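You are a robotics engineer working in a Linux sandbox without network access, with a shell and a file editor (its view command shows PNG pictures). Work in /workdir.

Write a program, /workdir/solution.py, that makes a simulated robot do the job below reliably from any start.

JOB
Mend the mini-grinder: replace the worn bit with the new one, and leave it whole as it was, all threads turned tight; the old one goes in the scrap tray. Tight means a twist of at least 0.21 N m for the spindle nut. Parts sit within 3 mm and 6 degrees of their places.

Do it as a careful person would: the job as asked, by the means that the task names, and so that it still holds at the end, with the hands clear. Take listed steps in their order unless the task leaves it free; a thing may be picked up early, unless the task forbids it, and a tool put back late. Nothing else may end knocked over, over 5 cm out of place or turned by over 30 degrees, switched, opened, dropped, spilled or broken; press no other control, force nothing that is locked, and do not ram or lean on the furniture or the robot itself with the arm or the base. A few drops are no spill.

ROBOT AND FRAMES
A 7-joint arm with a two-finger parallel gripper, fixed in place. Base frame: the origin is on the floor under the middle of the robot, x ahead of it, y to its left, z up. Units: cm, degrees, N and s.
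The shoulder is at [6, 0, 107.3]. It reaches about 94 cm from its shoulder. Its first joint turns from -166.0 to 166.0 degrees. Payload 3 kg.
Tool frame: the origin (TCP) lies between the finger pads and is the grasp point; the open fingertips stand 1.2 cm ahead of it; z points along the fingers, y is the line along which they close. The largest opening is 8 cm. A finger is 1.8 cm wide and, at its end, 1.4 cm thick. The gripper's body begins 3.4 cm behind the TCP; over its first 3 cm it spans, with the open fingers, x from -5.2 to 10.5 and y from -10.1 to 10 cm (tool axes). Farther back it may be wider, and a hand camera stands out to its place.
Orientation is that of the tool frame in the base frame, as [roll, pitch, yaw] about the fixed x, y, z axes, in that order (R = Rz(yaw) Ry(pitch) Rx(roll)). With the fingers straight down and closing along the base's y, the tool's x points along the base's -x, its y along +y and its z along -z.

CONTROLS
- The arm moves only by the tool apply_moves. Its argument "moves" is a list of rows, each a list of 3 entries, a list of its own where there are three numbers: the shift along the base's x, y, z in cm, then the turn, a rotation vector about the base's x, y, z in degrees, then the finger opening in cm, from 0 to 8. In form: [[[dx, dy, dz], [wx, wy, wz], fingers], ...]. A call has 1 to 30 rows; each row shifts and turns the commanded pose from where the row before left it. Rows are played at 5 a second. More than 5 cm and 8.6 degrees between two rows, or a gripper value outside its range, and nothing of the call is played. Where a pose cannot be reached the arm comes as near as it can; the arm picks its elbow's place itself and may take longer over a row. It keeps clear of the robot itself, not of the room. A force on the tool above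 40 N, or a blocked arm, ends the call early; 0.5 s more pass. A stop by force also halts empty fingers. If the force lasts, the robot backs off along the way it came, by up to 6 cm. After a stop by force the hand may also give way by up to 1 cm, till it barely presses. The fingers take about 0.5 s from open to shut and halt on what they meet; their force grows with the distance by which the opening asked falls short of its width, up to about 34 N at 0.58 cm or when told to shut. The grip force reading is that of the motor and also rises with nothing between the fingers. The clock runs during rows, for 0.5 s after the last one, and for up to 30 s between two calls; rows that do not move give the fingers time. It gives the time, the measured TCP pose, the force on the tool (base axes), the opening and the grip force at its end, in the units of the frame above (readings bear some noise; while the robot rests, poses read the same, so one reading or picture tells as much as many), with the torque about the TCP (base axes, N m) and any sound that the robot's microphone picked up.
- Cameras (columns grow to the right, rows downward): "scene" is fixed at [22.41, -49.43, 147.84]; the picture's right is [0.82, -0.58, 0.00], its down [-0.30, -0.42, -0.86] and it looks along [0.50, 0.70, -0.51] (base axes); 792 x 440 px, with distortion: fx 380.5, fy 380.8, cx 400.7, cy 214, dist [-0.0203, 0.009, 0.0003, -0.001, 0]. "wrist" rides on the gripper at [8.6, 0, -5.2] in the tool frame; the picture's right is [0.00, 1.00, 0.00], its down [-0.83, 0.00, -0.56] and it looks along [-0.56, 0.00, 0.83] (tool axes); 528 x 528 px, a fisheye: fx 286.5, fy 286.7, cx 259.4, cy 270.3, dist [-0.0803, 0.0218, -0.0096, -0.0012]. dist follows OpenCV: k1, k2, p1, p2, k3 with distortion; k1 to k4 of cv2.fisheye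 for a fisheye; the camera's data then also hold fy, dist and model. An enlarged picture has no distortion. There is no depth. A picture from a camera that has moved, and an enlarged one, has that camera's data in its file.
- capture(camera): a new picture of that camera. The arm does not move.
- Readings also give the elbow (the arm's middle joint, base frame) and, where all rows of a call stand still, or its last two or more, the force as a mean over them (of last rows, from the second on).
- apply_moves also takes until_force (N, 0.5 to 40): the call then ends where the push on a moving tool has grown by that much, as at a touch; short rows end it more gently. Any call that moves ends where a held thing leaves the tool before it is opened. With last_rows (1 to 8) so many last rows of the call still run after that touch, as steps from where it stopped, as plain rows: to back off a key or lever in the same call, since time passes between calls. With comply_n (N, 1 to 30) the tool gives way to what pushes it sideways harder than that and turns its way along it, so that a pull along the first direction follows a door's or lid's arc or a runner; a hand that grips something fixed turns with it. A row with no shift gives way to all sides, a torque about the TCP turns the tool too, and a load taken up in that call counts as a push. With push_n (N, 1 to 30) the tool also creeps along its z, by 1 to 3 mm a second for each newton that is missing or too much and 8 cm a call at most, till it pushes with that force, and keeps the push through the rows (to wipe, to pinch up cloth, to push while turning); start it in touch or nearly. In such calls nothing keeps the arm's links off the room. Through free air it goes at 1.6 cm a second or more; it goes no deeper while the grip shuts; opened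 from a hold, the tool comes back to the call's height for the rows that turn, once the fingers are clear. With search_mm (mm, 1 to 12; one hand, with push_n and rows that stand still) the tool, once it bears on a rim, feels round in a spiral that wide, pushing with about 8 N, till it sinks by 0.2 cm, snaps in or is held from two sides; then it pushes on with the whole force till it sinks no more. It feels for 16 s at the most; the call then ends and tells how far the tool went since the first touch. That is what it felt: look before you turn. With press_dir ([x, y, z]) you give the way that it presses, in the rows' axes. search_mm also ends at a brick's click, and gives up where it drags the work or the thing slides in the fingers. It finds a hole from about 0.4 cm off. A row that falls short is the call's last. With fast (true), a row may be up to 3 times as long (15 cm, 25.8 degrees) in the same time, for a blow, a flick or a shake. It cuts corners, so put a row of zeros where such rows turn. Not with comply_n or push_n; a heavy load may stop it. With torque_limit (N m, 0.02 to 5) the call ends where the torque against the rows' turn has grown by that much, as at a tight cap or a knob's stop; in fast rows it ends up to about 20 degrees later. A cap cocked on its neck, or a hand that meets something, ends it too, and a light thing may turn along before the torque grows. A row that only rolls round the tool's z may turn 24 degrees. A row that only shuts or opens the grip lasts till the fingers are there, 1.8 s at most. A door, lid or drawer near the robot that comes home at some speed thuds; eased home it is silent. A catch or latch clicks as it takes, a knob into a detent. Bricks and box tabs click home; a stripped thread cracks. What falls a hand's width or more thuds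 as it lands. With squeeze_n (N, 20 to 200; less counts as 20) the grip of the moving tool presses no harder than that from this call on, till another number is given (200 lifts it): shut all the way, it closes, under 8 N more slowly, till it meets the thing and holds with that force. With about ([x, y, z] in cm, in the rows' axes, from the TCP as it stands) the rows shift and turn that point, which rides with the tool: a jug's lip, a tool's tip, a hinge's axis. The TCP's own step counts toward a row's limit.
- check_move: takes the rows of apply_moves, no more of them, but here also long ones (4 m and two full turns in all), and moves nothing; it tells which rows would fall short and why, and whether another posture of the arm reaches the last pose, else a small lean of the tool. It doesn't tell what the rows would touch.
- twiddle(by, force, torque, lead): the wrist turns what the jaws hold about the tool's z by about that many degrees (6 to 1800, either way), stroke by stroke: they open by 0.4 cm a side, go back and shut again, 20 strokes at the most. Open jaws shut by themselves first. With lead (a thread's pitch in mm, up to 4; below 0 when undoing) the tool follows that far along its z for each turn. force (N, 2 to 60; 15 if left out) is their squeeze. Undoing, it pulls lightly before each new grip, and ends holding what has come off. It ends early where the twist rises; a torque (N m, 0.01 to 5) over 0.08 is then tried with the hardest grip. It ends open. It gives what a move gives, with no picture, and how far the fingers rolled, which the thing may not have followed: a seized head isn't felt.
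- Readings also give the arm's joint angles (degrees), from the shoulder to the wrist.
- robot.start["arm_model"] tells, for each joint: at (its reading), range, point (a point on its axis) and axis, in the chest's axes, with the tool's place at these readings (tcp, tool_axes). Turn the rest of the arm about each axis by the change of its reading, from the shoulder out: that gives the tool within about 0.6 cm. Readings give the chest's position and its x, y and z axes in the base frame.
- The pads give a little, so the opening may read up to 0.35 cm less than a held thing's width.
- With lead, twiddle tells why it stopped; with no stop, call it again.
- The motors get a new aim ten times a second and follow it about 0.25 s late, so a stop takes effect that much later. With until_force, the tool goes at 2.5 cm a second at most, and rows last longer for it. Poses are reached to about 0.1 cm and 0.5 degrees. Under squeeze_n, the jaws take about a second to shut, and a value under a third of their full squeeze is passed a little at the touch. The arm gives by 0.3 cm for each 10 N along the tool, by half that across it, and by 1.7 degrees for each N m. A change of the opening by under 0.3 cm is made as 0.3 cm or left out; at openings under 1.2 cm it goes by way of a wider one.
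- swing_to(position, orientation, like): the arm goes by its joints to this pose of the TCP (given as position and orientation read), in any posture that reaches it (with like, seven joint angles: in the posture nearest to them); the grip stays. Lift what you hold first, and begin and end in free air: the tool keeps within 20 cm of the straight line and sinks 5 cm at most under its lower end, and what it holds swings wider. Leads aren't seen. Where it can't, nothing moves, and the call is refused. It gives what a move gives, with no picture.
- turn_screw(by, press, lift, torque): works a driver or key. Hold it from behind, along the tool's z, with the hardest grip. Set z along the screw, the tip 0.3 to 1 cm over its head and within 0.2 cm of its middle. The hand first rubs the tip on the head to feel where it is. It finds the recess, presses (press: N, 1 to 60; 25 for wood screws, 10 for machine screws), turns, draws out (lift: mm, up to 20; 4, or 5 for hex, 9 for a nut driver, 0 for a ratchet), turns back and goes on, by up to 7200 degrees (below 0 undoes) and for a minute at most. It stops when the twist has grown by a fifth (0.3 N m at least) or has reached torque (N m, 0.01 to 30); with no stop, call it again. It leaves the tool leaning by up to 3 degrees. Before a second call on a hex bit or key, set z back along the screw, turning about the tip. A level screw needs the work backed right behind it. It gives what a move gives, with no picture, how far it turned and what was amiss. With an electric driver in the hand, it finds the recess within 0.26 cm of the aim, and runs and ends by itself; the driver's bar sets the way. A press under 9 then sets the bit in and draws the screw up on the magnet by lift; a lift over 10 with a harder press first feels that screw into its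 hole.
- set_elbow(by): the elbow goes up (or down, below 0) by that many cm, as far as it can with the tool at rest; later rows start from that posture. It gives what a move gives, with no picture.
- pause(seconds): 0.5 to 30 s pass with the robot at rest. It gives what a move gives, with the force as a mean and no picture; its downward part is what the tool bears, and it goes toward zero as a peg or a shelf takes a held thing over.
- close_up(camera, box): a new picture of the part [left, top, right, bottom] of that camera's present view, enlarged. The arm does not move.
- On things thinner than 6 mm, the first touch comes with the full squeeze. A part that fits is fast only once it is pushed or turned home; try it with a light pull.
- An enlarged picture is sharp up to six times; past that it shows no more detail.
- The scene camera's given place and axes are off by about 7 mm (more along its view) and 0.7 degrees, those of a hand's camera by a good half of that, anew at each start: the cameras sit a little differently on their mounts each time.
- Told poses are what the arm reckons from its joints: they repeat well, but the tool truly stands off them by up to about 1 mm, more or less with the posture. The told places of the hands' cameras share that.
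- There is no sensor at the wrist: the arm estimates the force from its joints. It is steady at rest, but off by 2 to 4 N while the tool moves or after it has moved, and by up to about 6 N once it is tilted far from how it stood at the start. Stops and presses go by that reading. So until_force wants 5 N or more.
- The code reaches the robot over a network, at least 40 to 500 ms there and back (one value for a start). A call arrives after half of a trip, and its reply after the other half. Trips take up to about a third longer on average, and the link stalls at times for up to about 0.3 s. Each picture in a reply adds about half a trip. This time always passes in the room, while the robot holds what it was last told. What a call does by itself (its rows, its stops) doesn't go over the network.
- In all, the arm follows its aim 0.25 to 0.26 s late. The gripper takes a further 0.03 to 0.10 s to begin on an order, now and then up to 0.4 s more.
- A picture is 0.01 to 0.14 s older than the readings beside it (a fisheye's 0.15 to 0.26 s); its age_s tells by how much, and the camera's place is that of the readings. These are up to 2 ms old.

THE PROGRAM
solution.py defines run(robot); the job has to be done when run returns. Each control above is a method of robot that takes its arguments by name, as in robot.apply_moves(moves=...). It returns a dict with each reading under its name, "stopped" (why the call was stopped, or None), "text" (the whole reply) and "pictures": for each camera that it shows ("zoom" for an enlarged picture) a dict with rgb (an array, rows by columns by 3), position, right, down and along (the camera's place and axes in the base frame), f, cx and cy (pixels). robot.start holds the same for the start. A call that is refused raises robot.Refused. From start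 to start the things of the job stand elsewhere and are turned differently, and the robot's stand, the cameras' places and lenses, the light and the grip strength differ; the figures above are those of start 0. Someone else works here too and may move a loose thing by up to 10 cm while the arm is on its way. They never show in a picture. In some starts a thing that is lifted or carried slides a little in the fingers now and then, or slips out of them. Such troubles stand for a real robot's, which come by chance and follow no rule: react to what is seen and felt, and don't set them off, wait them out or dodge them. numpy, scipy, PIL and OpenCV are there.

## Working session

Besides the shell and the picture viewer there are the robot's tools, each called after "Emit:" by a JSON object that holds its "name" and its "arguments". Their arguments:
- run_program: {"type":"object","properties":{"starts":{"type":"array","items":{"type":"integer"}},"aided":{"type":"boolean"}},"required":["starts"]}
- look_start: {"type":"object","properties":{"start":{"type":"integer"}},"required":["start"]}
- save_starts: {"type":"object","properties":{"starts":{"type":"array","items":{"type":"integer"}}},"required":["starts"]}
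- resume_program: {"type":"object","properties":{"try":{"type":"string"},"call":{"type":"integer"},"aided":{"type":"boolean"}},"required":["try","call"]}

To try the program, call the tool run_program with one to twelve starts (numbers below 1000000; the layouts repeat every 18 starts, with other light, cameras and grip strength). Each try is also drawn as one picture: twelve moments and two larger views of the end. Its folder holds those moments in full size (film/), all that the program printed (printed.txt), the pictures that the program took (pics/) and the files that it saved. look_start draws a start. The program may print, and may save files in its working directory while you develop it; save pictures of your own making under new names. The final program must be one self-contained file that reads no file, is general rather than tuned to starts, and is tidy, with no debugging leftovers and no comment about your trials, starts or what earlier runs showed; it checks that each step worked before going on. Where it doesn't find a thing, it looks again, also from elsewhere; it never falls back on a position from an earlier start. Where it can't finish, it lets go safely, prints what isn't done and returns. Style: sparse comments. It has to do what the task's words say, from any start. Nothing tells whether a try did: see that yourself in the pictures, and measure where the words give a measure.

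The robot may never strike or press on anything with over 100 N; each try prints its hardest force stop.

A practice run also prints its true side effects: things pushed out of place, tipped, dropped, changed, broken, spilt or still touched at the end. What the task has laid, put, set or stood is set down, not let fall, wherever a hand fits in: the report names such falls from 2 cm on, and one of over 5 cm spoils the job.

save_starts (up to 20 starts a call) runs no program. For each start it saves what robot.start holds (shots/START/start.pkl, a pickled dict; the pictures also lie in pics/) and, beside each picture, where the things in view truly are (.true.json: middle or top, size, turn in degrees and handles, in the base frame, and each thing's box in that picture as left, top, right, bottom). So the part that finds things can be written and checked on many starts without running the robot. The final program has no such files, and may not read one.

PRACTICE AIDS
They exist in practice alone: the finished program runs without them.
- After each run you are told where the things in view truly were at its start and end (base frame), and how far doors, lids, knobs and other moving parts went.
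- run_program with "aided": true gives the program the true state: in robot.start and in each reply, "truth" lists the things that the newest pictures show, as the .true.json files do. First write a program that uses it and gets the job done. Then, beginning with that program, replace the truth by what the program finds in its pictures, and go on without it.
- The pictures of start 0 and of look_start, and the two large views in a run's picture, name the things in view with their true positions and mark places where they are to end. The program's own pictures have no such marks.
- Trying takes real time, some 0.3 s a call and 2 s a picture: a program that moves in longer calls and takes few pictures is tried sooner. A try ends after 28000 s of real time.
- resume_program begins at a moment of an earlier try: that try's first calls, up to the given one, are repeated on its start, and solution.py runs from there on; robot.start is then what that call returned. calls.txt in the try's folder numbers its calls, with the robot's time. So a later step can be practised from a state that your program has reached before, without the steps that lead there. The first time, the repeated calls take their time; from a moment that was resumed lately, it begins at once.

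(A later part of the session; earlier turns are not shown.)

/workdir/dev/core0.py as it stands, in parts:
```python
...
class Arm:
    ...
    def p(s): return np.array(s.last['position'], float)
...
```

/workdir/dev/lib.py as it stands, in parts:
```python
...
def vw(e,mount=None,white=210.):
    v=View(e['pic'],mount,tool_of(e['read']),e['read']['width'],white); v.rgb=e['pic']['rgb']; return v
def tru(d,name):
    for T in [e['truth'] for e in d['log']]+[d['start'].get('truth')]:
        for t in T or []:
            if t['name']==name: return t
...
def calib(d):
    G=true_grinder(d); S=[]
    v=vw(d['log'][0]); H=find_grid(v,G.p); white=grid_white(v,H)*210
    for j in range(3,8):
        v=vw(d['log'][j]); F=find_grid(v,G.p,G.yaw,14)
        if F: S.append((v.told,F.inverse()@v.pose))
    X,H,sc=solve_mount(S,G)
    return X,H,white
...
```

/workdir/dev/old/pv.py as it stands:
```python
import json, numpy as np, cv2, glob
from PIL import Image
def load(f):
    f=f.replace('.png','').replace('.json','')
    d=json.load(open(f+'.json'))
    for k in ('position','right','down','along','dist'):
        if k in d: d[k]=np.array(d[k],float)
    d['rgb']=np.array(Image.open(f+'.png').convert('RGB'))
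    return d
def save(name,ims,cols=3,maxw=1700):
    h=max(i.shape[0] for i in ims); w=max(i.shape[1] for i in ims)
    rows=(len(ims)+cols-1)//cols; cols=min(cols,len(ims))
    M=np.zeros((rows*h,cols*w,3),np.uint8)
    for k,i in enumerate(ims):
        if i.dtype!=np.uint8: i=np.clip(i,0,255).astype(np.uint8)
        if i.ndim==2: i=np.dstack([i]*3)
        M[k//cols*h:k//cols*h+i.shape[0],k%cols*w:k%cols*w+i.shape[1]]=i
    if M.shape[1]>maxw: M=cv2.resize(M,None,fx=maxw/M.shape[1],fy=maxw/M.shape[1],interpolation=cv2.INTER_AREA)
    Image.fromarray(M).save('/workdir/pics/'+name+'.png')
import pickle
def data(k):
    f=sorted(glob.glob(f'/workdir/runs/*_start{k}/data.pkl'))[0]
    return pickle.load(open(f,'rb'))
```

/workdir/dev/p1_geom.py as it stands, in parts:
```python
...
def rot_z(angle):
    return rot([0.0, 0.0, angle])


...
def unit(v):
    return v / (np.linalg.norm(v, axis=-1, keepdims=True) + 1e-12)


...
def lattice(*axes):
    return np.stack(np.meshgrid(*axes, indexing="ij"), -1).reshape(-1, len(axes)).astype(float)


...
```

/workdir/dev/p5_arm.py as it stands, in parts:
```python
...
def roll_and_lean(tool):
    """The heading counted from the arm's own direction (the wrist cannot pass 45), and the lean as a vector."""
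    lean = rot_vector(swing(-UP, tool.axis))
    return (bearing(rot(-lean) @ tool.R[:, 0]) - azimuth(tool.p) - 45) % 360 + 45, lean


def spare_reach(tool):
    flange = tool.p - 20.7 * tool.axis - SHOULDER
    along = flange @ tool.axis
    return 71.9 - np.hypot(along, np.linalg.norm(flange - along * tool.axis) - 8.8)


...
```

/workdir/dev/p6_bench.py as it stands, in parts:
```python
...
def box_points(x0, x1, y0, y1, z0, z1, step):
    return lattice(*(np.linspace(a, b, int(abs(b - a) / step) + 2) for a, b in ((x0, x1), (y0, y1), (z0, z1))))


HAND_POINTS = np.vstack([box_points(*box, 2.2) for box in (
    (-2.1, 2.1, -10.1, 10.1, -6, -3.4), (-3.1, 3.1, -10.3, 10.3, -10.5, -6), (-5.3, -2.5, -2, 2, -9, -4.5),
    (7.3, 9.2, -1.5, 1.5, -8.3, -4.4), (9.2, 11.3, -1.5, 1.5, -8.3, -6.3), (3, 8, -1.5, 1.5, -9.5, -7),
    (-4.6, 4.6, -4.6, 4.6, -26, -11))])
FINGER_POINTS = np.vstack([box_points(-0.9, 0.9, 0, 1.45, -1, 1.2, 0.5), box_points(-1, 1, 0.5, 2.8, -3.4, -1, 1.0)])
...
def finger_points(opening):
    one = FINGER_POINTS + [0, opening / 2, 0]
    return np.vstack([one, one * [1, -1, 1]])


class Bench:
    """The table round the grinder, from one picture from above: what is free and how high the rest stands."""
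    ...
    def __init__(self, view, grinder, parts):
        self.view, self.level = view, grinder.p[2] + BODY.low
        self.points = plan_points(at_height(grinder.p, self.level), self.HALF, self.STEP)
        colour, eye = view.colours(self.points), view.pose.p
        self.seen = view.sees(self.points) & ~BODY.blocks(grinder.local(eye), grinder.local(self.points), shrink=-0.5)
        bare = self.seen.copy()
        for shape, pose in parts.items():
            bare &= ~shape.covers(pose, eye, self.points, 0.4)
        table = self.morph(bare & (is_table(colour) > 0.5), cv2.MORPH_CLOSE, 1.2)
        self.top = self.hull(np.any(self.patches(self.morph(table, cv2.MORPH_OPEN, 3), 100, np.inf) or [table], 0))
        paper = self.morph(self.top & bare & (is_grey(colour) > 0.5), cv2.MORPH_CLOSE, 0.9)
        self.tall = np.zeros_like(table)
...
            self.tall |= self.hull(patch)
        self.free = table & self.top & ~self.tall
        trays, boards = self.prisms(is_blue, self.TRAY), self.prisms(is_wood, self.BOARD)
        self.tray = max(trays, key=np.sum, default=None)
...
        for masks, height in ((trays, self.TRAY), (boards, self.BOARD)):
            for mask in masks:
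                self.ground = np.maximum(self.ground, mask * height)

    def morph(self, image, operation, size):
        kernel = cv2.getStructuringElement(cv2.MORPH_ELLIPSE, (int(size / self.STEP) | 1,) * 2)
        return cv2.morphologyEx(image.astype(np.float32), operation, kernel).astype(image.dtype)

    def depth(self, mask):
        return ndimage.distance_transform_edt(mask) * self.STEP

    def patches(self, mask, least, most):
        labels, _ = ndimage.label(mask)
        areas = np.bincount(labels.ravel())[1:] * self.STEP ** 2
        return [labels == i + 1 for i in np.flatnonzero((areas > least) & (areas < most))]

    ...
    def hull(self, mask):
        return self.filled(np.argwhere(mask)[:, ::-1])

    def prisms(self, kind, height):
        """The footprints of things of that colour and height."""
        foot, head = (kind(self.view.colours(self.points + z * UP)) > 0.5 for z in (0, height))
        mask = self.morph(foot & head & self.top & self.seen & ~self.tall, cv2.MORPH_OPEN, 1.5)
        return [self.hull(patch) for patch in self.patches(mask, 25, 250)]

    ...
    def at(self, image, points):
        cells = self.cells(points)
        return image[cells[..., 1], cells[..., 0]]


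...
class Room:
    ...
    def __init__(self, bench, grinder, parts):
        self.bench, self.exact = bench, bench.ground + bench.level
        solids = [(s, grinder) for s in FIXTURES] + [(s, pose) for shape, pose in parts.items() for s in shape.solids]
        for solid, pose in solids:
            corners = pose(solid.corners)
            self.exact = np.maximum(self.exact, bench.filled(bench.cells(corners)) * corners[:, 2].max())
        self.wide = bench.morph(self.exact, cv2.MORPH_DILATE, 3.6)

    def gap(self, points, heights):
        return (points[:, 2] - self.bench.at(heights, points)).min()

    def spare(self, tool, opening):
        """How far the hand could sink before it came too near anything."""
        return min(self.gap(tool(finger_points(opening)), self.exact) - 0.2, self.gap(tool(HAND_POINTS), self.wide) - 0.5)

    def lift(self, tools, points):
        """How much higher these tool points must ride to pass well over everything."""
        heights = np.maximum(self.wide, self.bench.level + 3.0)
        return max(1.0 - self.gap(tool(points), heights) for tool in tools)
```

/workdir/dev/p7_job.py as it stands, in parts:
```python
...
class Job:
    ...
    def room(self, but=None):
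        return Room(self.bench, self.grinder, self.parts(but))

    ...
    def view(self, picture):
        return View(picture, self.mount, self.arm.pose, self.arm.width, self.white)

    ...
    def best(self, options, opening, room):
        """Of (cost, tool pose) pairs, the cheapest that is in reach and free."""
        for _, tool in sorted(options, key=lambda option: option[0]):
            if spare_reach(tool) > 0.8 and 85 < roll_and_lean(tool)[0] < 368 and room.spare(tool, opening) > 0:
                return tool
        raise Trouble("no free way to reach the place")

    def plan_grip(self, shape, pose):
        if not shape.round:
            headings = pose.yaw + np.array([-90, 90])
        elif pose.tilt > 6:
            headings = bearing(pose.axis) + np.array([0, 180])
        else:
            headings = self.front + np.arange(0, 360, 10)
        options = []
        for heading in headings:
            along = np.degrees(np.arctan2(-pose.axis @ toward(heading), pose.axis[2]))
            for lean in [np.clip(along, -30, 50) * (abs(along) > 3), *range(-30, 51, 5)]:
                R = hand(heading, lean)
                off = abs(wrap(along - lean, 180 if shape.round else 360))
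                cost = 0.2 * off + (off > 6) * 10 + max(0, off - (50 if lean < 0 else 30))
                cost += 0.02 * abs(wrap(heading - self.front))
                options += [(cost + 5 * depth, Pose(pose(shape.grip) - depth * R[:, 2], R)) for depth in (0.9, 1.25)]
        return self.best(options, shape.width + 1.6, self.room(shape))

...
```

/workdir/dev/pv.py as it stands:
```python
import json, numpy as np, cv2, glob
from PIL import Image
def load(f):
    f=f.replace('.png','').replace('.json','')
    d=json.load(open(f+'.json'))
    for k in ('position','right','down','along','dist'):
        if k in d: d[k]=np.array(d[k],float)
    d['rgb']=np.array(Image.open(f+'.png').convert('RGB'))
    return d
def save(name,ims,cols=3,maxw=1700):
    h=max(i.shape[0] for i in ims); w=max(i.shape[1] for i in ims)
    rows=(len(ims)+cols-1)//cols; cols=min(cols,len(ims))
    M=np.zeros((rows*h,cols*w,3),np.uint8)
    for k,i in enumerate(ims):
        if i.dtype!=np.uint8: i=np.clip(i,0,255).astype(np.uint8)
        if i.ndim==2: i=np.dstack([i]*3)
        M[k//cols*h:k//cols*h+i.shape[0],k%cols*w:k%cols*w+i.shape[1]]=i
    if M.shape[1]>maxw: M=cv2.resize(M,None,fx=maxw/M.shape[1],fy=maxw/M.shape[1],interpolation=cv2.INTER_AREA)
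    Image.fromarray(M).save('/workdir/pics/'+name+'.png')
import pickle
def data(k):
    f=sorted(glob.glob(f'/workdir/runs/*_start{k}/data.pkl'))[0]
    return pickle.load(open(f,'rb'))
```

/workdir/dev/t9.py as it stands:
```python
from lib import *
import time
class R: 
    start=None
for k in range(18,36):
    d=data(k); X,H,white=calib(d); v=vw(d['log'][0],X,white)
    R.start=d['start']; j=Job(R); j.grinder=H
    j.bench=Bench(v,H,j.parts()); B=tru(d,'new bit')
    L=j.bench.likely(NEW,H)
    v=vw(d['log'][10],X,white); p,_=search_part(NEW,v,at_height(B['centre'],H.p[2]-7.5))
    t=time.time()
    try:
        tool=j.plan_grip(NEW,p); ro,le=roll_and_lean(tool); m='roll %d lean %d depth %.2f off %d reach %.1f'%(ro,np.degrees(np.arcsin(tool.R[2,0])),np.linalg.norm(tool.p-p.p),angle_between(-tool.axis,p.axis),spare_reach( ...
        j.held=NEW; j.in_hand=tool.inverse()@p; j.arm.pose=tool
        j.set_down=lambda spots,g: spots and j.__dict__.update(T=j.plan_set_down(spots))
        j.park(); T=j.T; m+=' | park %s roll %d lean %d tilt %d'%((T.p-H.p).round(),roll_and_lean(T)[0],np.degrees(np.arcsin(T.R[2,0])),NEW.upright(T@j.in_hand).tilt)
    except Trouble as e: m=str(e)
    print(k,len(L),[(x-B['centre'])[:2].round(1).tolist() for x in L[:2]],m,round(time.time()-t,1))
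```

View /workdir/pics/m.png

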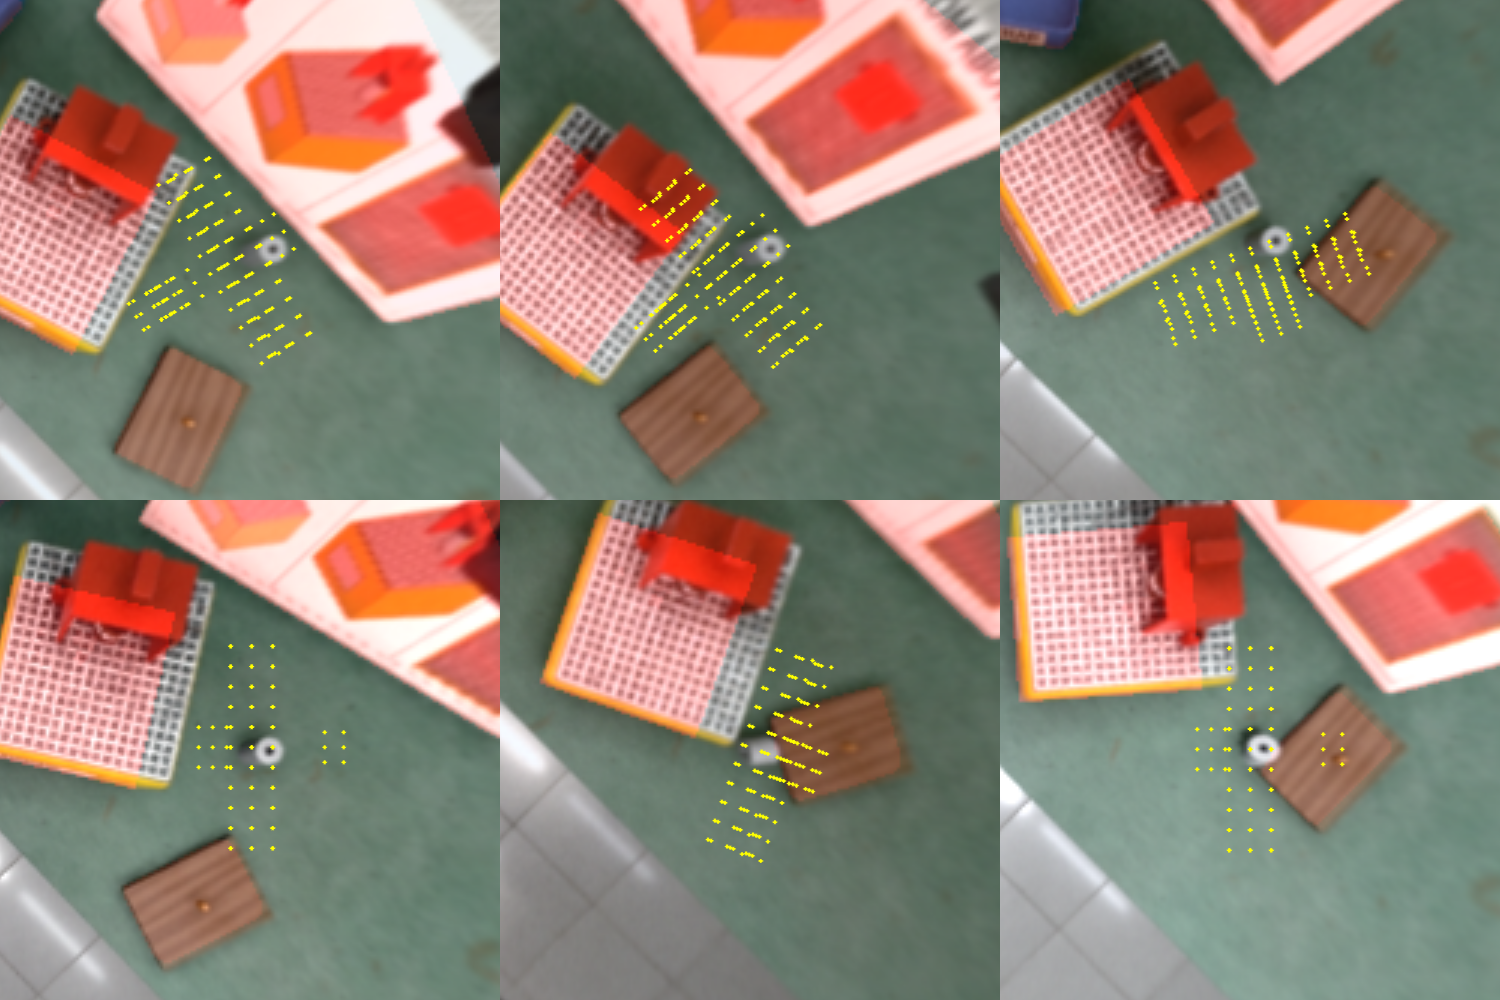

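```bash
cd /workdir/dev; cat > t11.py <<'E'
from lib import *
names=set()
for k in range(18,36):
    d=data(k)
    for e in d['log']+[d['start']]:
        for t in e['truth'] or []:
            if t['name'] not in names: names.add(t['name']); print(k,t)
E
python3 t11.py; grep -h -i -A12 leaflet ../shots/*/pics/*.true.json | head -40; ls ../shots/14 ../shots/14/pics
```

```text
18 {'name': 'mini-grinder', 'centre': [49.7, 46.2, 78.8], 'size': [16.4, 17.8, 11.5], 'yaw': -66.0, 'tilt': 0, 'foot_top_z': [73.0, 84.5]}
18 {'name': 'new bit', 'centre': [66.5, 35.7, 74.2], 'size': [2.5, 2.5, 2.5], 'yaw': 137.0, 'tilt': 0, 'foot_top_z': [73.0, 75.5]}
18 {'name': 'splash hood', 'centre': [52.6, 47.5, 83.9], 'size': [10.1, 5.1, 6.7], 'yaw': -66.0, 'tilt': 0, 'foot_top_z': [80.6, 87.3]}
18 {'name': 'spindle nut', 'centre': [51.9, 47.1, 84.1], 'size': [2.8, 2.8, 1.4], 'yaw': -66.0, 'tilt': 0, 'foot_top_z': [83.4, 84.8]}
18 {'name': 'worn bit', 'centre': [51.9, 47.1, 82.1], 'size': [2.5, 2.5, 2.5], 'yaw': -66.0, 'tilt': 0, 'foot_top_z': [80.9, 83.4]}
18 {'name': 'mini scrap', 'top': [36.5, 64.6, 73.4], 'size': [11.4, 9.4], 'yaw': -57.0}
18 {'name': 'scrap tray', 'centre': [36.5, 64.6, 74.4], 'size': [12.0, 10.0, 2.8], 'yaw': -57.0, 'tilt': 0, 'foot_top_z': [73.0, 75.8]}
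18 {'name': 'grinder leaflet', 'centre': [66.9, 69.4, 86.3], 'size': [42.0, 19.3, 26.5], 'yaw': -33.0, 'tilt': 0, 'foot_top_z': [73.0, 99.5]}
18 {'name': 'spares board', 'centre': [65.0, 21.1, 74.0], 'size': [9.0, 12.0, 2.0], 'yaw': -56.0, 'tilt': 0, 'foot_top_z': [73.0, 75.0]}
21 {'name': 'bulb holder', 'centre': [82.6, 29.6, 45.2], 'size': [3.0, 3.0, 4.4], 'yaw': 135.0, 'tilt': 0, 'foot_top_z': [43.0, 47.4]}
32 {'name': 'lamp base', 'centre': [78.0, 44.1, 47.3], 'size': [11.0, 11.0, 10.6], 'yaw': -45.0, 'tilt': 0, 'foot_top_z': [42.0, 52.6]}
../shots/14:
pics
start.pkl

../shots/14/pics:
000_scene.json
000_scene.png
000_scene.true.json
000_wrist.json
000_wrist.png
000_wrist.true.json
```

Emit:
{"name": "look_start", "arguments": {"start": 14}}

```text
clock: 0.0
position: [50.96, 4.19, 103.49]
orientation: [-180.0, 0.0, -180.0]
contact_force: [0.0, 0.0, 0.0]
ft_torque: [0.0, 0.0, 0.0]
width: 7.99
gripper_force: 0.0
joint angles: [3.6, -13.9, 1.6, 139.7, 0.5, 54.2, 5.0]
elbow: [6.41, 0.3, 139.99]
chest position: [-0.0, 0.0, 107.29]
chest axes: [[1.0, 0.0, 0.0], [0.0, 1.0, 0.0], [0.0, 0.0, 1.0]]
pictures: runs/011_start14/pics/000_scene.png, runs/011_start14/pics/000_wrist.png
```

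View /workdir/runs/011_start14/pics/000_scene.png

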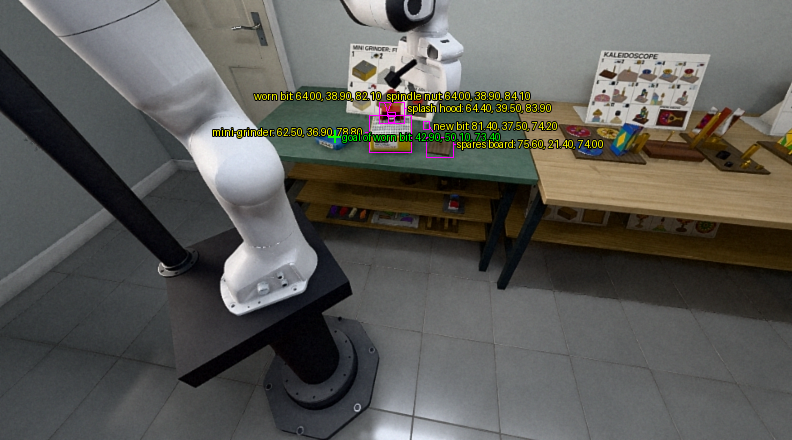

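```bash
cd /workdir/dev; python3 - <<'E'
s=open('p6_bench.py').read()
s=s.replace('''        self.tall = np.zeros_like(table)
        for patch in self.patches(self.morph(paper, cv2.MORPH_OPEN, 0.9) & (self.depth(self.top) > 2), 170, np.inf):
            self.tall |= self.hull(patch)
''','''        self.ground = np.zeros(table.shape)
        for patch in self.patches(self.morph(paper, cv2.MORPH_OPEN, 0.9) & (self.depth(self.top) > 2), 170, np.inf):
            self.ground = np.maximum(self.ground, self.leaflet(self.hull(patch)))
        self.tall = self.ground > 0
''')
s=s.replace("        self.ground = np.where(self.tall, np.minimum(4 + 3.5 * self.depth(self.tall | ~self.top), 27.0), 0.0)\n","")
s=s.replace('''    def prisms(self''','''    def leaflet(self, mask):
        """The heights of a card that leans back from the edge that faces the camera."""
        outline = cv2.convexHull(np.float32(self.points[mask][:, :2]))
        corners = np.float64(cv2.approxPolyDP(outline, 1.0, True)[:, 0])
        edges = np.roll(corners, -1, 0) - corners
        inward = edges[:, ::-1] * [-1, 1]
        facing = (inward * unit(corners + edges / 2 - self.view.pose.p[:2])).sum(1)
        behind = self.points[..., :2] @ unit(inward[facing.argmax()])
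        return mask * np.minimum(0.8 + 2.2 * (behind - behind[mask].min()), 27.0)

    def prisms(self''')
s=s.replace('''HAND_POINTS = np.vstack([box_points(*box, 2.2) for box in (
    (-2.1, 2.1, -10.1, 10.1, -6, -3.4), (-3.1, 3.1, -10.3, 10.3, -10.5, -6), (-5.3, -2.5, -2, 2, -9, -4.5),
    (7.3, 9.2, -1.5, 1.5, -8.3, -4.4), (9.2, 11.3, -1.5, 1.5, -8.3, -6.3), (3, 8, -1.5, 1.5, -9.5, -7),
    (-4.6, 4.6, -4.6, 4.6, -26, -11))])''','''HAND_POINTS = np.vstack([box_points(*box) for box in (
    (-2.1, 2.1, -10.1, 10.1, -6, -3.4, 1.1), (-3.1, 3.1, -10.3, 10.3, -10.5, -6, 1.3), (-5.3, -2.5, -2, 2, -9, -4.5, 1.1),
    (7.3, 9.6, -1.5, 1.5, -8.3, -4.4, 1.1), (9.6, 11.3, -1.5, 1.5, -8.3, -5.6, 1.1), (3, 8, -1.5, 1.5, -9.5, -7, 1.3),
    (-4.6, 4.6, -4.6, 4.6, -26, -11, 2.5))])''')
s=s.replace('''    return lattice(*(np.linspace(a, b, int(abs(b - a) / step) + 2) for a, b in ((x0, x1), (y0, y1), (z0, z1))))''','''    points = lattice(*(np.linspace(a, b, int((b - a) / step) + 2) for a, b in ((x0, x1), (y0, y1), (z0, z1))))
    return points[((points == [x0, y0, z1]) | (points == [x1, y1, z1])).any(1)]''')
s=s.replace('''        self.wide = bench.morph(self.exact, cv2.MORPH_DILATE, 3.6)''','''        self.widened = [bench.morph(self.exact, cv2.MORPH_DILATE, size) for size in (3.0, 1.5)]''')
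s=s.replace('''    def spare(self, tool, opening):
        """How far the hand could sink before it came too near anything."""
        return min(self.gap(tool(finger_points(opening)), self.exact) - 0.2, self.gap(tool(HAND_POINTS), self.wide) - 0.5)''','''    def spare(self, tool, opening, tight=False):
        """How far the hand could sink before it came too near anything."""
        fingertips = self.gap(tool(finger_points(opening)), self.exact) - 0.2
        return min(fingertips, self.gap(tool(HAND_POINTS), self.widened[tight]) - (0.3 if tight else 0.6))''')
s=s.replace("np.maximum(self.wide, ","np.maximum(self.widened[0], ")
open('p6_bench.py','w').write(s)
s=open('p7_job.py').read()
s=s.replace('''        for _, tool in sorted(options, key=lambda option: option[0]):
            if spare_reach(tool) > 0.8 and 85 < roll_and_lean(tool)[0] < 368 and room.spare(tool, opening) > 0:
                return tool
''','''        options = sorted(options, key=lambda option: option[0])
        for tight in (False, True):
            for _, tool in options:
                if spare_reach(tool) > 0.7 and room.spare(tool, opening, tight) > 0 and 85 < roll_and_lean(tool)[0] < 368:
                    return tool
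''')
s=s.replace("np.arange(0, 360, 10)","np.arange(0, 360, 6)")
open('p7_job.py','w').write(s)
E
sed -i 's/j.bench=Bench(v,H,j.parts()); B=/j.bench=Bench(v,H,j.parts()); j.mounted=set(); B=/' t9.py; python3 t9.py | cut -d']' -f4- ; python3 -c "
from lib import *
print(len(HAND_POINTS))
for k in range(18,36):
    d=data(k); X,H,white=calib(d); b=Bench(vw(d['log'][0],X,white),H,{s:H@s.seat for s in (HOOD,NUT,WORN)})
    L=tru(d,'grinder leaflet'); R=rot_z(L['yaw']); c=np.array(L['centre'])
    print(k,[b.at(b.ground,c+R@[x,y-9.65,0]).round(1).item() for x in (-18,18) for y in (-1,1,5)],end=' ')
"
```

```text
 roll 161 lean 0 depth 0.90 off 0 reach 9.2 | park [  4. -17.  -5.] roll 233 lean 0 tilt 0 0.1
 roll 208 lean 0 depth 0.90 off 0 reach 17.2 | park [ 10. -20.  -5.] roll 215 lean 0 tilt 0 0.1
 roll 199 lean 0 depth 0.90 off 0 reach 27.9 | park [ 16. -30.  -5.] roll 211 lean 0 tilt 0 0.1
 roll 204 lean 0 depth 0.90 off 0 reach 15.5 | park [ 14. -38.  -5.] roll 217 lean 0 tilt 0 0.1
 roll 213 lean -29 depth 0.90 off 119 reach 16.7 | park [ 10. -28.  -5.] roll 113 lean 49 tilt 10 0.0
 roll 224 lean 0 depth 0.90 off 0 reach 12.6 | park [  6. -30.  -5.] roll 204 lean 0 tilt 0 0.1
 roll 175 lean 45 depth 1.25 off 44 reach 4.0 | park [ 20. -28.  -5.] roll 253 lean -29 tilt 14 0.0
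 roll 155 lean 0 depth 0.90 off 0 reach 7.7 | park [ 18. -24.  -5.] roll 195 lean 0 tilt 0 0.1
 roll 179 lean -5 depth 0.90 off 5 reach 13.2 | park [ 29. -20.  -5.] roll 224 lean -5 tilt 0 0.1
 roll 208 lean 0 depth 0.90 off 0 reach 4.4 | park [ -1. -24.  -5.] roll 207 lean 0 tilt 0 0.1
 roll 269 lean 0 depth 0.90 off 0 reach 1.8 | park [ 20. -34.  -5.] roll 240 lean 0 tilt 0 0.1
 roll 198 lean -29 depth 0.90 off 119 reach 18.8 | park [ -2. -24.  -5.] roll 116 lean 50 tilt 10 0.0
 roll 255 lean 0 depth 0.90 off 0 reach 7.0 | park [  2. -26.  -5.] roll 197 lean 0 tilt 0 0.1
 roll 236 lean 0 depth 0.90 off 0 reach 11.3 | park [  4. -22.  -5.] roll 229 lean 0 tilt 0 0.1
 no free way to reach the place 0.1
 roll 90 lean 14 depth 1.25 off 14 reach 0.8 | park [  8. -19.  -5.] roll 194 lean 14 tilt 1 0.1
 roll 286 lean 5 depth 0.90 off 19 reach 7.7 | park [  5. -22.  -5.] roll 164 lean -19 tilt 0 0.1
 roll 175 lean 0 depth 0.90 off 0 reach 8.1 | park [ 12. -30.  -5.] roll 256 lean 0 tilt 0 0.1
889
18 [0.0, 3.2, 11.8, 0.0, 2.4, 11.4] 19 [0.0, 2.1, 11.4, 0.0, 4.8, 13.6] 20 [0.0, 3.9, 12.9, 0.0, 4.1, 12.7] 21 [0.0, 1.9, 10.8, 0.0, 4.2, 13.1] 22 [0.0, 3.8, 12.7, 0.0, 3.1, 12.0] 23 [0.0, 3.6, 12.1, 0.0, 3.2, 11.6] 24 [0.0, 3.5, 12.3, 0.0, 3.2, 12.6] 25 [0.0, 3.7, 12.6, 0.0, 3.3, 11.7] 26 [0.0, 3.8, 12.2, 0.0, 4.4, 13.3] 27 [0.0, 3.5, 12.3, 0.0, 3.1, 11.9] 28 [0.0, 3.6, 12.7, 1.4, 5.2, 14.4] 29 [0.0, 3.7, 12.6, 0.0, 3.1, 12.0] 30 [0.0, 3.1, 12.1, 0.0, 3.4, 12.4] 31 [0.0, 3.9, 12.3, 0.0, 3.2, 12.5] 32 [0.0, 3.2, 12.6, 0.0, 3.5, 12.9] 33 [0.0, 3.4, 11.8, 0.0, 1.7, 10.2] 34 [0.0, 3.0, 11.8, 0.0, 3.2, 12.1] 35 [0.0, 2.0, 10.8, 0.0, 4.3, 13.2] 
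```

```bash
cd /workdir/dev; wc -l p*.py dbg.py lib.py build.sh; cat build.sh; cat p1_geom.py p2_view.py
```

```text
  101 p1_geom.py
  179 p2_view.py
  122 p3_grid.py
  178 p4_shape.py
   94 p5_arm.py
  154 p6_bench.py
  439 p7_job.py
   23 pv.py
   58 dbg.py
   28 lib.py
    4 build.sh
 1380 total
#!/bin/bash
cd /workdir/dev; cat p[0-9]_*.py > ../solution.py
for f in "$@"; do cat $f >> ../solution.py; done
python3 -c "import ast;ast.parse(open('/workdir/solution.py').read())" && wc -l ../solution.py
"""Mends the mini-grinder: hood and nut off, worn bit to the scrap tray, new bit, nut and hood on."""
import cv2
import numpy as np
from scipy import ndimage
from scipy.optimize import least_squares
from scipy.spatial.transform import Rotation

UP = np.array([0.0, 0.0, 1.0])


class Trouble(Exception):
    pass


# ---------------------------------------------------------------- geometry

def rot(vector):
    return Rotation.from_rotvec(vector, degrees=True).as_matrix()


def rot_z(angle):
    return rot([0.0, 0.0, angle])


def rot_vector(matrix):
    return Rotation.from_matrix(matrix).as_rotvec(degrees=True)


def unit(v):
    return v / (np.linalg.norm(v, axis=-1, keepdims=True) + 1e-12)


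def flat(v):
    return np.array([v[0], v[1], 0.0])


def at_height(p, z):
    return np.array([p[0], p[1], z])


def bearing(v):
    return np.degrees(np.arctan2(v[1], v[0]))


def toward(angle):
    return rot_z(angle)[:, 0]


def wrap(angle, period=360.0):
    return (angle + period / 2) % period - period / 2


def angle_between(a, b):
    return np.degrees(np.arccos(np.clip(unit(a) @ unit(b), -1, 1)))


def swing(a, b):
    """The least rotation that takes direction a to direction b."""
    return rot(unit(np.cross(a, b)) * angle_between(a, b))


def lattice(*axes):
    return np.stack(np.meshgrid(*axes, indexing="ij"), -1).reshape(-1, len(axes)).astype(float)


class Pose:
    def __init__(self, p, R=None):
        self.p = np.array(p, float)
        self.R = np.eye(3) if R is None else np.array(R, float)

    def __call__(self, points):
        return np.asarray(points, float) @ self.R.T + self.p

    def __matmul__(self, other):
        return Pose(self(other.p), self.R @ other.R)

    def local(self, points):
        return (np.asarray(points, float) - self.p) @ self.R

    def inverse(self):
        return Pose(-self.p @ self.R, self.R.T)

    def shifted(self, by):
        return Pose(self.p + by, self.R)

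    def nudged(self, q):
        return Pose(self.p + q[:3], rot(q[3:6]) @ self.R)

    @property
    def yaw(self):
        return bearing(self.R[:, 0])

    @property
    def axis(self):
        return self.R[:, 2]

    @property
    def tilt(self):
        return angle_between(self.axis, UP)


# ---------------------------------------------------------------- pictures

class View:
    """A picture with its camera; `mount` is how the camera truly sits against its told place."""

    def __init__(self, picture, mount=None, tool=None, opening=8.0, white=210.0):
        axes = np.array([picture["right"], picture["down"], picture["along"]], float).T
        self.told = Pose(picture["position"], Rotation.from_matrix(axes).as_matrix())
        self.pose = self.told @ mount if mount else self.told
        self.tool, self.opening = tool, opening
        self.f = np.array([picture["f"], picture.get("fy", picture["f"])], float)
        self.c = np.array([picture["cx"], picture["cy"]], float)
        self.model = picture.get("model")
        self.dist = np.array(picture.get("dist", np.zeros(5)), float)
        self.size = np.array(picture["rgb"].shape[1::-1])
        self.image = (cv2.GaussianBlur(picture["rgb"].astype(np.float32), (0, 0), 0.8) + 12) / np.float32(white)

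    def project(self, points, pose=None):
        c = (pose or self.pose).local(points)
        k = self.dist
        if self.model == "fisheye":
            r = np.hypot(c[..., 0], c[..., 1]) + 1e-9
            t = np.minimum(np.arctan2(r, c[..., 2]), 1.25)
            xy = c[..., :2] * (t * np.polyval([*k[::-1], 1], t * t) / r)[..., None]
        else:
            xy = c[..., :2] / np.maximum(c[..., 2:], 1e-3)
            r2 = np.minimum((xy ** 2).sum(-1, keepdims=True), 2.0)
            xy = xy * (1 + k[0] * r2 + k[1] * r2 * r2)
        return xy * self.f + self.c

    def inside(self, uv, margin=1.0):
        ok = ((uv >= margin) & (uv <= self.size - 1 - margin)).all(-1)
        if self.model == "fisheye":
            ok &= np.linalg.norm((uv - self.c) / self.f, axis=-1) < 0.96
        return ok

    def sees(self, points, margin=1.0):
        """True where a point is in the picture and not behind the hand."""
        points = np.asarray(points, float)
        ok = self.inside(self.project(points), margin)
        if self.tool is not None:
            eye, there = self.tool.local(self.pose.p), self.tool.local(points)
            ray = there - eye
            ok &= ray[..., 2] > -0.27 * ray[..., 0]
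            for finger in fingers(self.opening):
                ok &= ~finger.blocks(eye, there)
        return ok

    def colours(self, points):
        return sample(self.image, self.project(points))

    def scale(self, point):
        """Pixels to the cm at this point."""
        return self.f[0] / np.linalg.norm(np.asarray(point) - self.pose.p)


def sample(image, uv):
    """Bilinear samples; uv may have any shape."""
    count = uv[..., 0].size
    maps = np.zeros((-(-count // 1024) * 1024 or 1024, 2), np.float32)
    maps[:count] = uv.reshape(-1, 2)
    out = cv2.remap(image, maps.reshape(-1, 1024, 2), None, cv2.INTER_LINEAR, borderMode=cv2.BORDER_REPLICATE)
    return out.reshape(len(maps), -1)[:count].reshape(uv.shape[:-1] + image.shape[2:])


def image_normals(view, points, tangents, outward=None, pose=None):
    uv = view.project(points, pose)
    t = unit(view.project(points + 0.01 * tangents, pose) - uv)
    n = np.stack([-t[..., 1], t[..., 0]], -1)
    if outward is not None:
        side = ((view.project(points + 0.01 * outward, pose) - uv) * n).sum(-1, keepdims=True)
        n = n * np.where(side < 0, -1, 1)
    return uv, n


def slopes(image, uv, normals, reach):
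    """The image's slope along each normal, from -reach to reach pixels, as a share of its brightness there."""
    steps = np.arange(-reach - 1, reach + 2)
    line = uv[:, None] + steps[:, None] * normals[:, None]
    side = (normals[:, ::-1] * [1, -1])[:, None]
    values = sum(sample(image, line + s * side) for s in (-2, 0, 2)) / 3
    return (values[:, 2:] - values[:, :-2]) / (2 * values.mean((1, 2), keepdims=True))


def peaks(strength, pull=0.5):
    """Offset and height of the best peak of each row, nearer ones preferred."""
    reach = strength.shape[1] // 2
    left, mid, right = strength[:, :-2], strength[:, 1:-1], strength[:, 2:]
    steps = np.arange(1 - reach, reach)
    worth = np.where((mid >= left) & (mid > right), mid, 0) * (1 - pull * np.abs(steps) / reach)
    rows, best = np.arange(len(mid)), worth.argmax(1)
    a, b, c = left[rows, best], mid[rows, best], right[rows, best]
    fine = np.clip(0.5 * (a - c) / np.minimum(a - 2 * b + c, -1e-9), -0.5, 0.5)
    return steps[best] + fine, np.where(worth[rows, best] > 0, b, 0)


class Convex:
    """A convex prism: a polygon (anticlockwise) between two heights."""

    def __init__(self, polygon, low, high):
        polygon = np.array(polygon, float)
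        d = unit(np.roll(polygon, -1, 0) - polygon)
        sides = np.c_[d[:, 1], -d[:, 0], np.zeros(len(d))]
        self.polygon, self.low, self.high = polygon, low, high
        self.corners = np.vstack([np.c_[polygon, np.full(len(polygon), z)] for z in (low, high)])
        self.normals = np.vstack([sides, UP, -UP])
        self.offsets = np.r_[(sides[:, :2] * polygon).sum(1), high, -low]

    def blocks(self, eye, points, reach=1.0, shrink=0.0):
        gap = self.offsets - shrink - self.normals @ eye
        rate = (points - eye) @ self.normals.T
        t = gap / np.where(np.abs(rate) < 1e-9, 1e-9, rate)
        enter = np.where(rate <= -1e-9, t, 0).max(-1)
        return enter < np.where(rate > -1e-9, t, reach).min(-1).clip(max=reach)


def block(x0, x1, y0, y1, z0, z1):
    return Convex([(x0, y0), (x1, y0), (x1, y1), (x0, y1)], z0, z1)


def fingers(opening):
    """Both fingers in the tool frame, a little too large."""
    w = opening / 2 - 0.08
    spans = ((w, w + 1.65, -1.3, 1.3), (w + 0.5, w + 3.0, -3.6, -0.6))
    return [block(-1.15, 1.05, *sorted((s * a, s * b)), z0, z1) for a, b, z0, z1 in spans for s in (1, -1)]


# ---------------------------------------------------------------- colours, against the white of the grinder's grid

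def ramp(x, zero, one):
    return np.clip((x - zero) / (one - zero), 0, 1)


def tints(rgb):
    """Warmth (red against blue), greenness and brightness, all logarithmic."""
    r, g, b = np.moveaxis(np.log(rgb), -1, 0)
    return r - b, g - (r + b) / 2, (r + g + b) / 3


def is_red(rgb):
    warm, green, _ = tints(rgb)
    return ramp(warm, 0.5, 0.9) * ramp(green, -0.1, -0.2)


def is_rust(rgb):
    warm, green, _ = tints(rgb)
    return ramp(warm, 0.55, 0.8) * ramp(green, -0.22, -0.14) * ramp(green, 0.25, 0.15)


def is_yellow(rgb):
    warm, green, _ = tints(rgb)
    return ramp(warm, 0.5, 0.8) * ramp(green, 0.15, 0.3)


def is_wood(rgb):
    warm, green, _ = tints(rgb)
    return ramp(warm, 0.1, 0.2) * ramp(green, -0.18, -0.1) * ramp(warm / 2 - green, 0.0, 0.06)


def is_blue(rgb):
    warm, green, _ = tints(rgb)
    return ramp(warm, -0.5, -0.8) * ramp(green, -0.1, 0.0)


def is_table(rgb):
    warm, green, _ = tints(rgb)
    return ramp(green, 0.05, 0.09) * ramp(warm, -0.65, -0.5) * ramp(warm / 2 - green, 0.0, -0.06)


def is_grey(rgb):
    warm, green, level = tints(rgb)
    return ramp(np.abs(green), 0.11, 0.06) * ramp(np.abs(warm), 0.4, 0.25) * ramp(level, -2.2, -1.8)


def is_black(rgb):
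    warm, green, level = tints(rgb)
    return ramp(np.abs(green), 0.16, 0.08) * ramp(np.abs(warm), 0.5, 0.35) * ramp(level, -0.8, -1.2)
```

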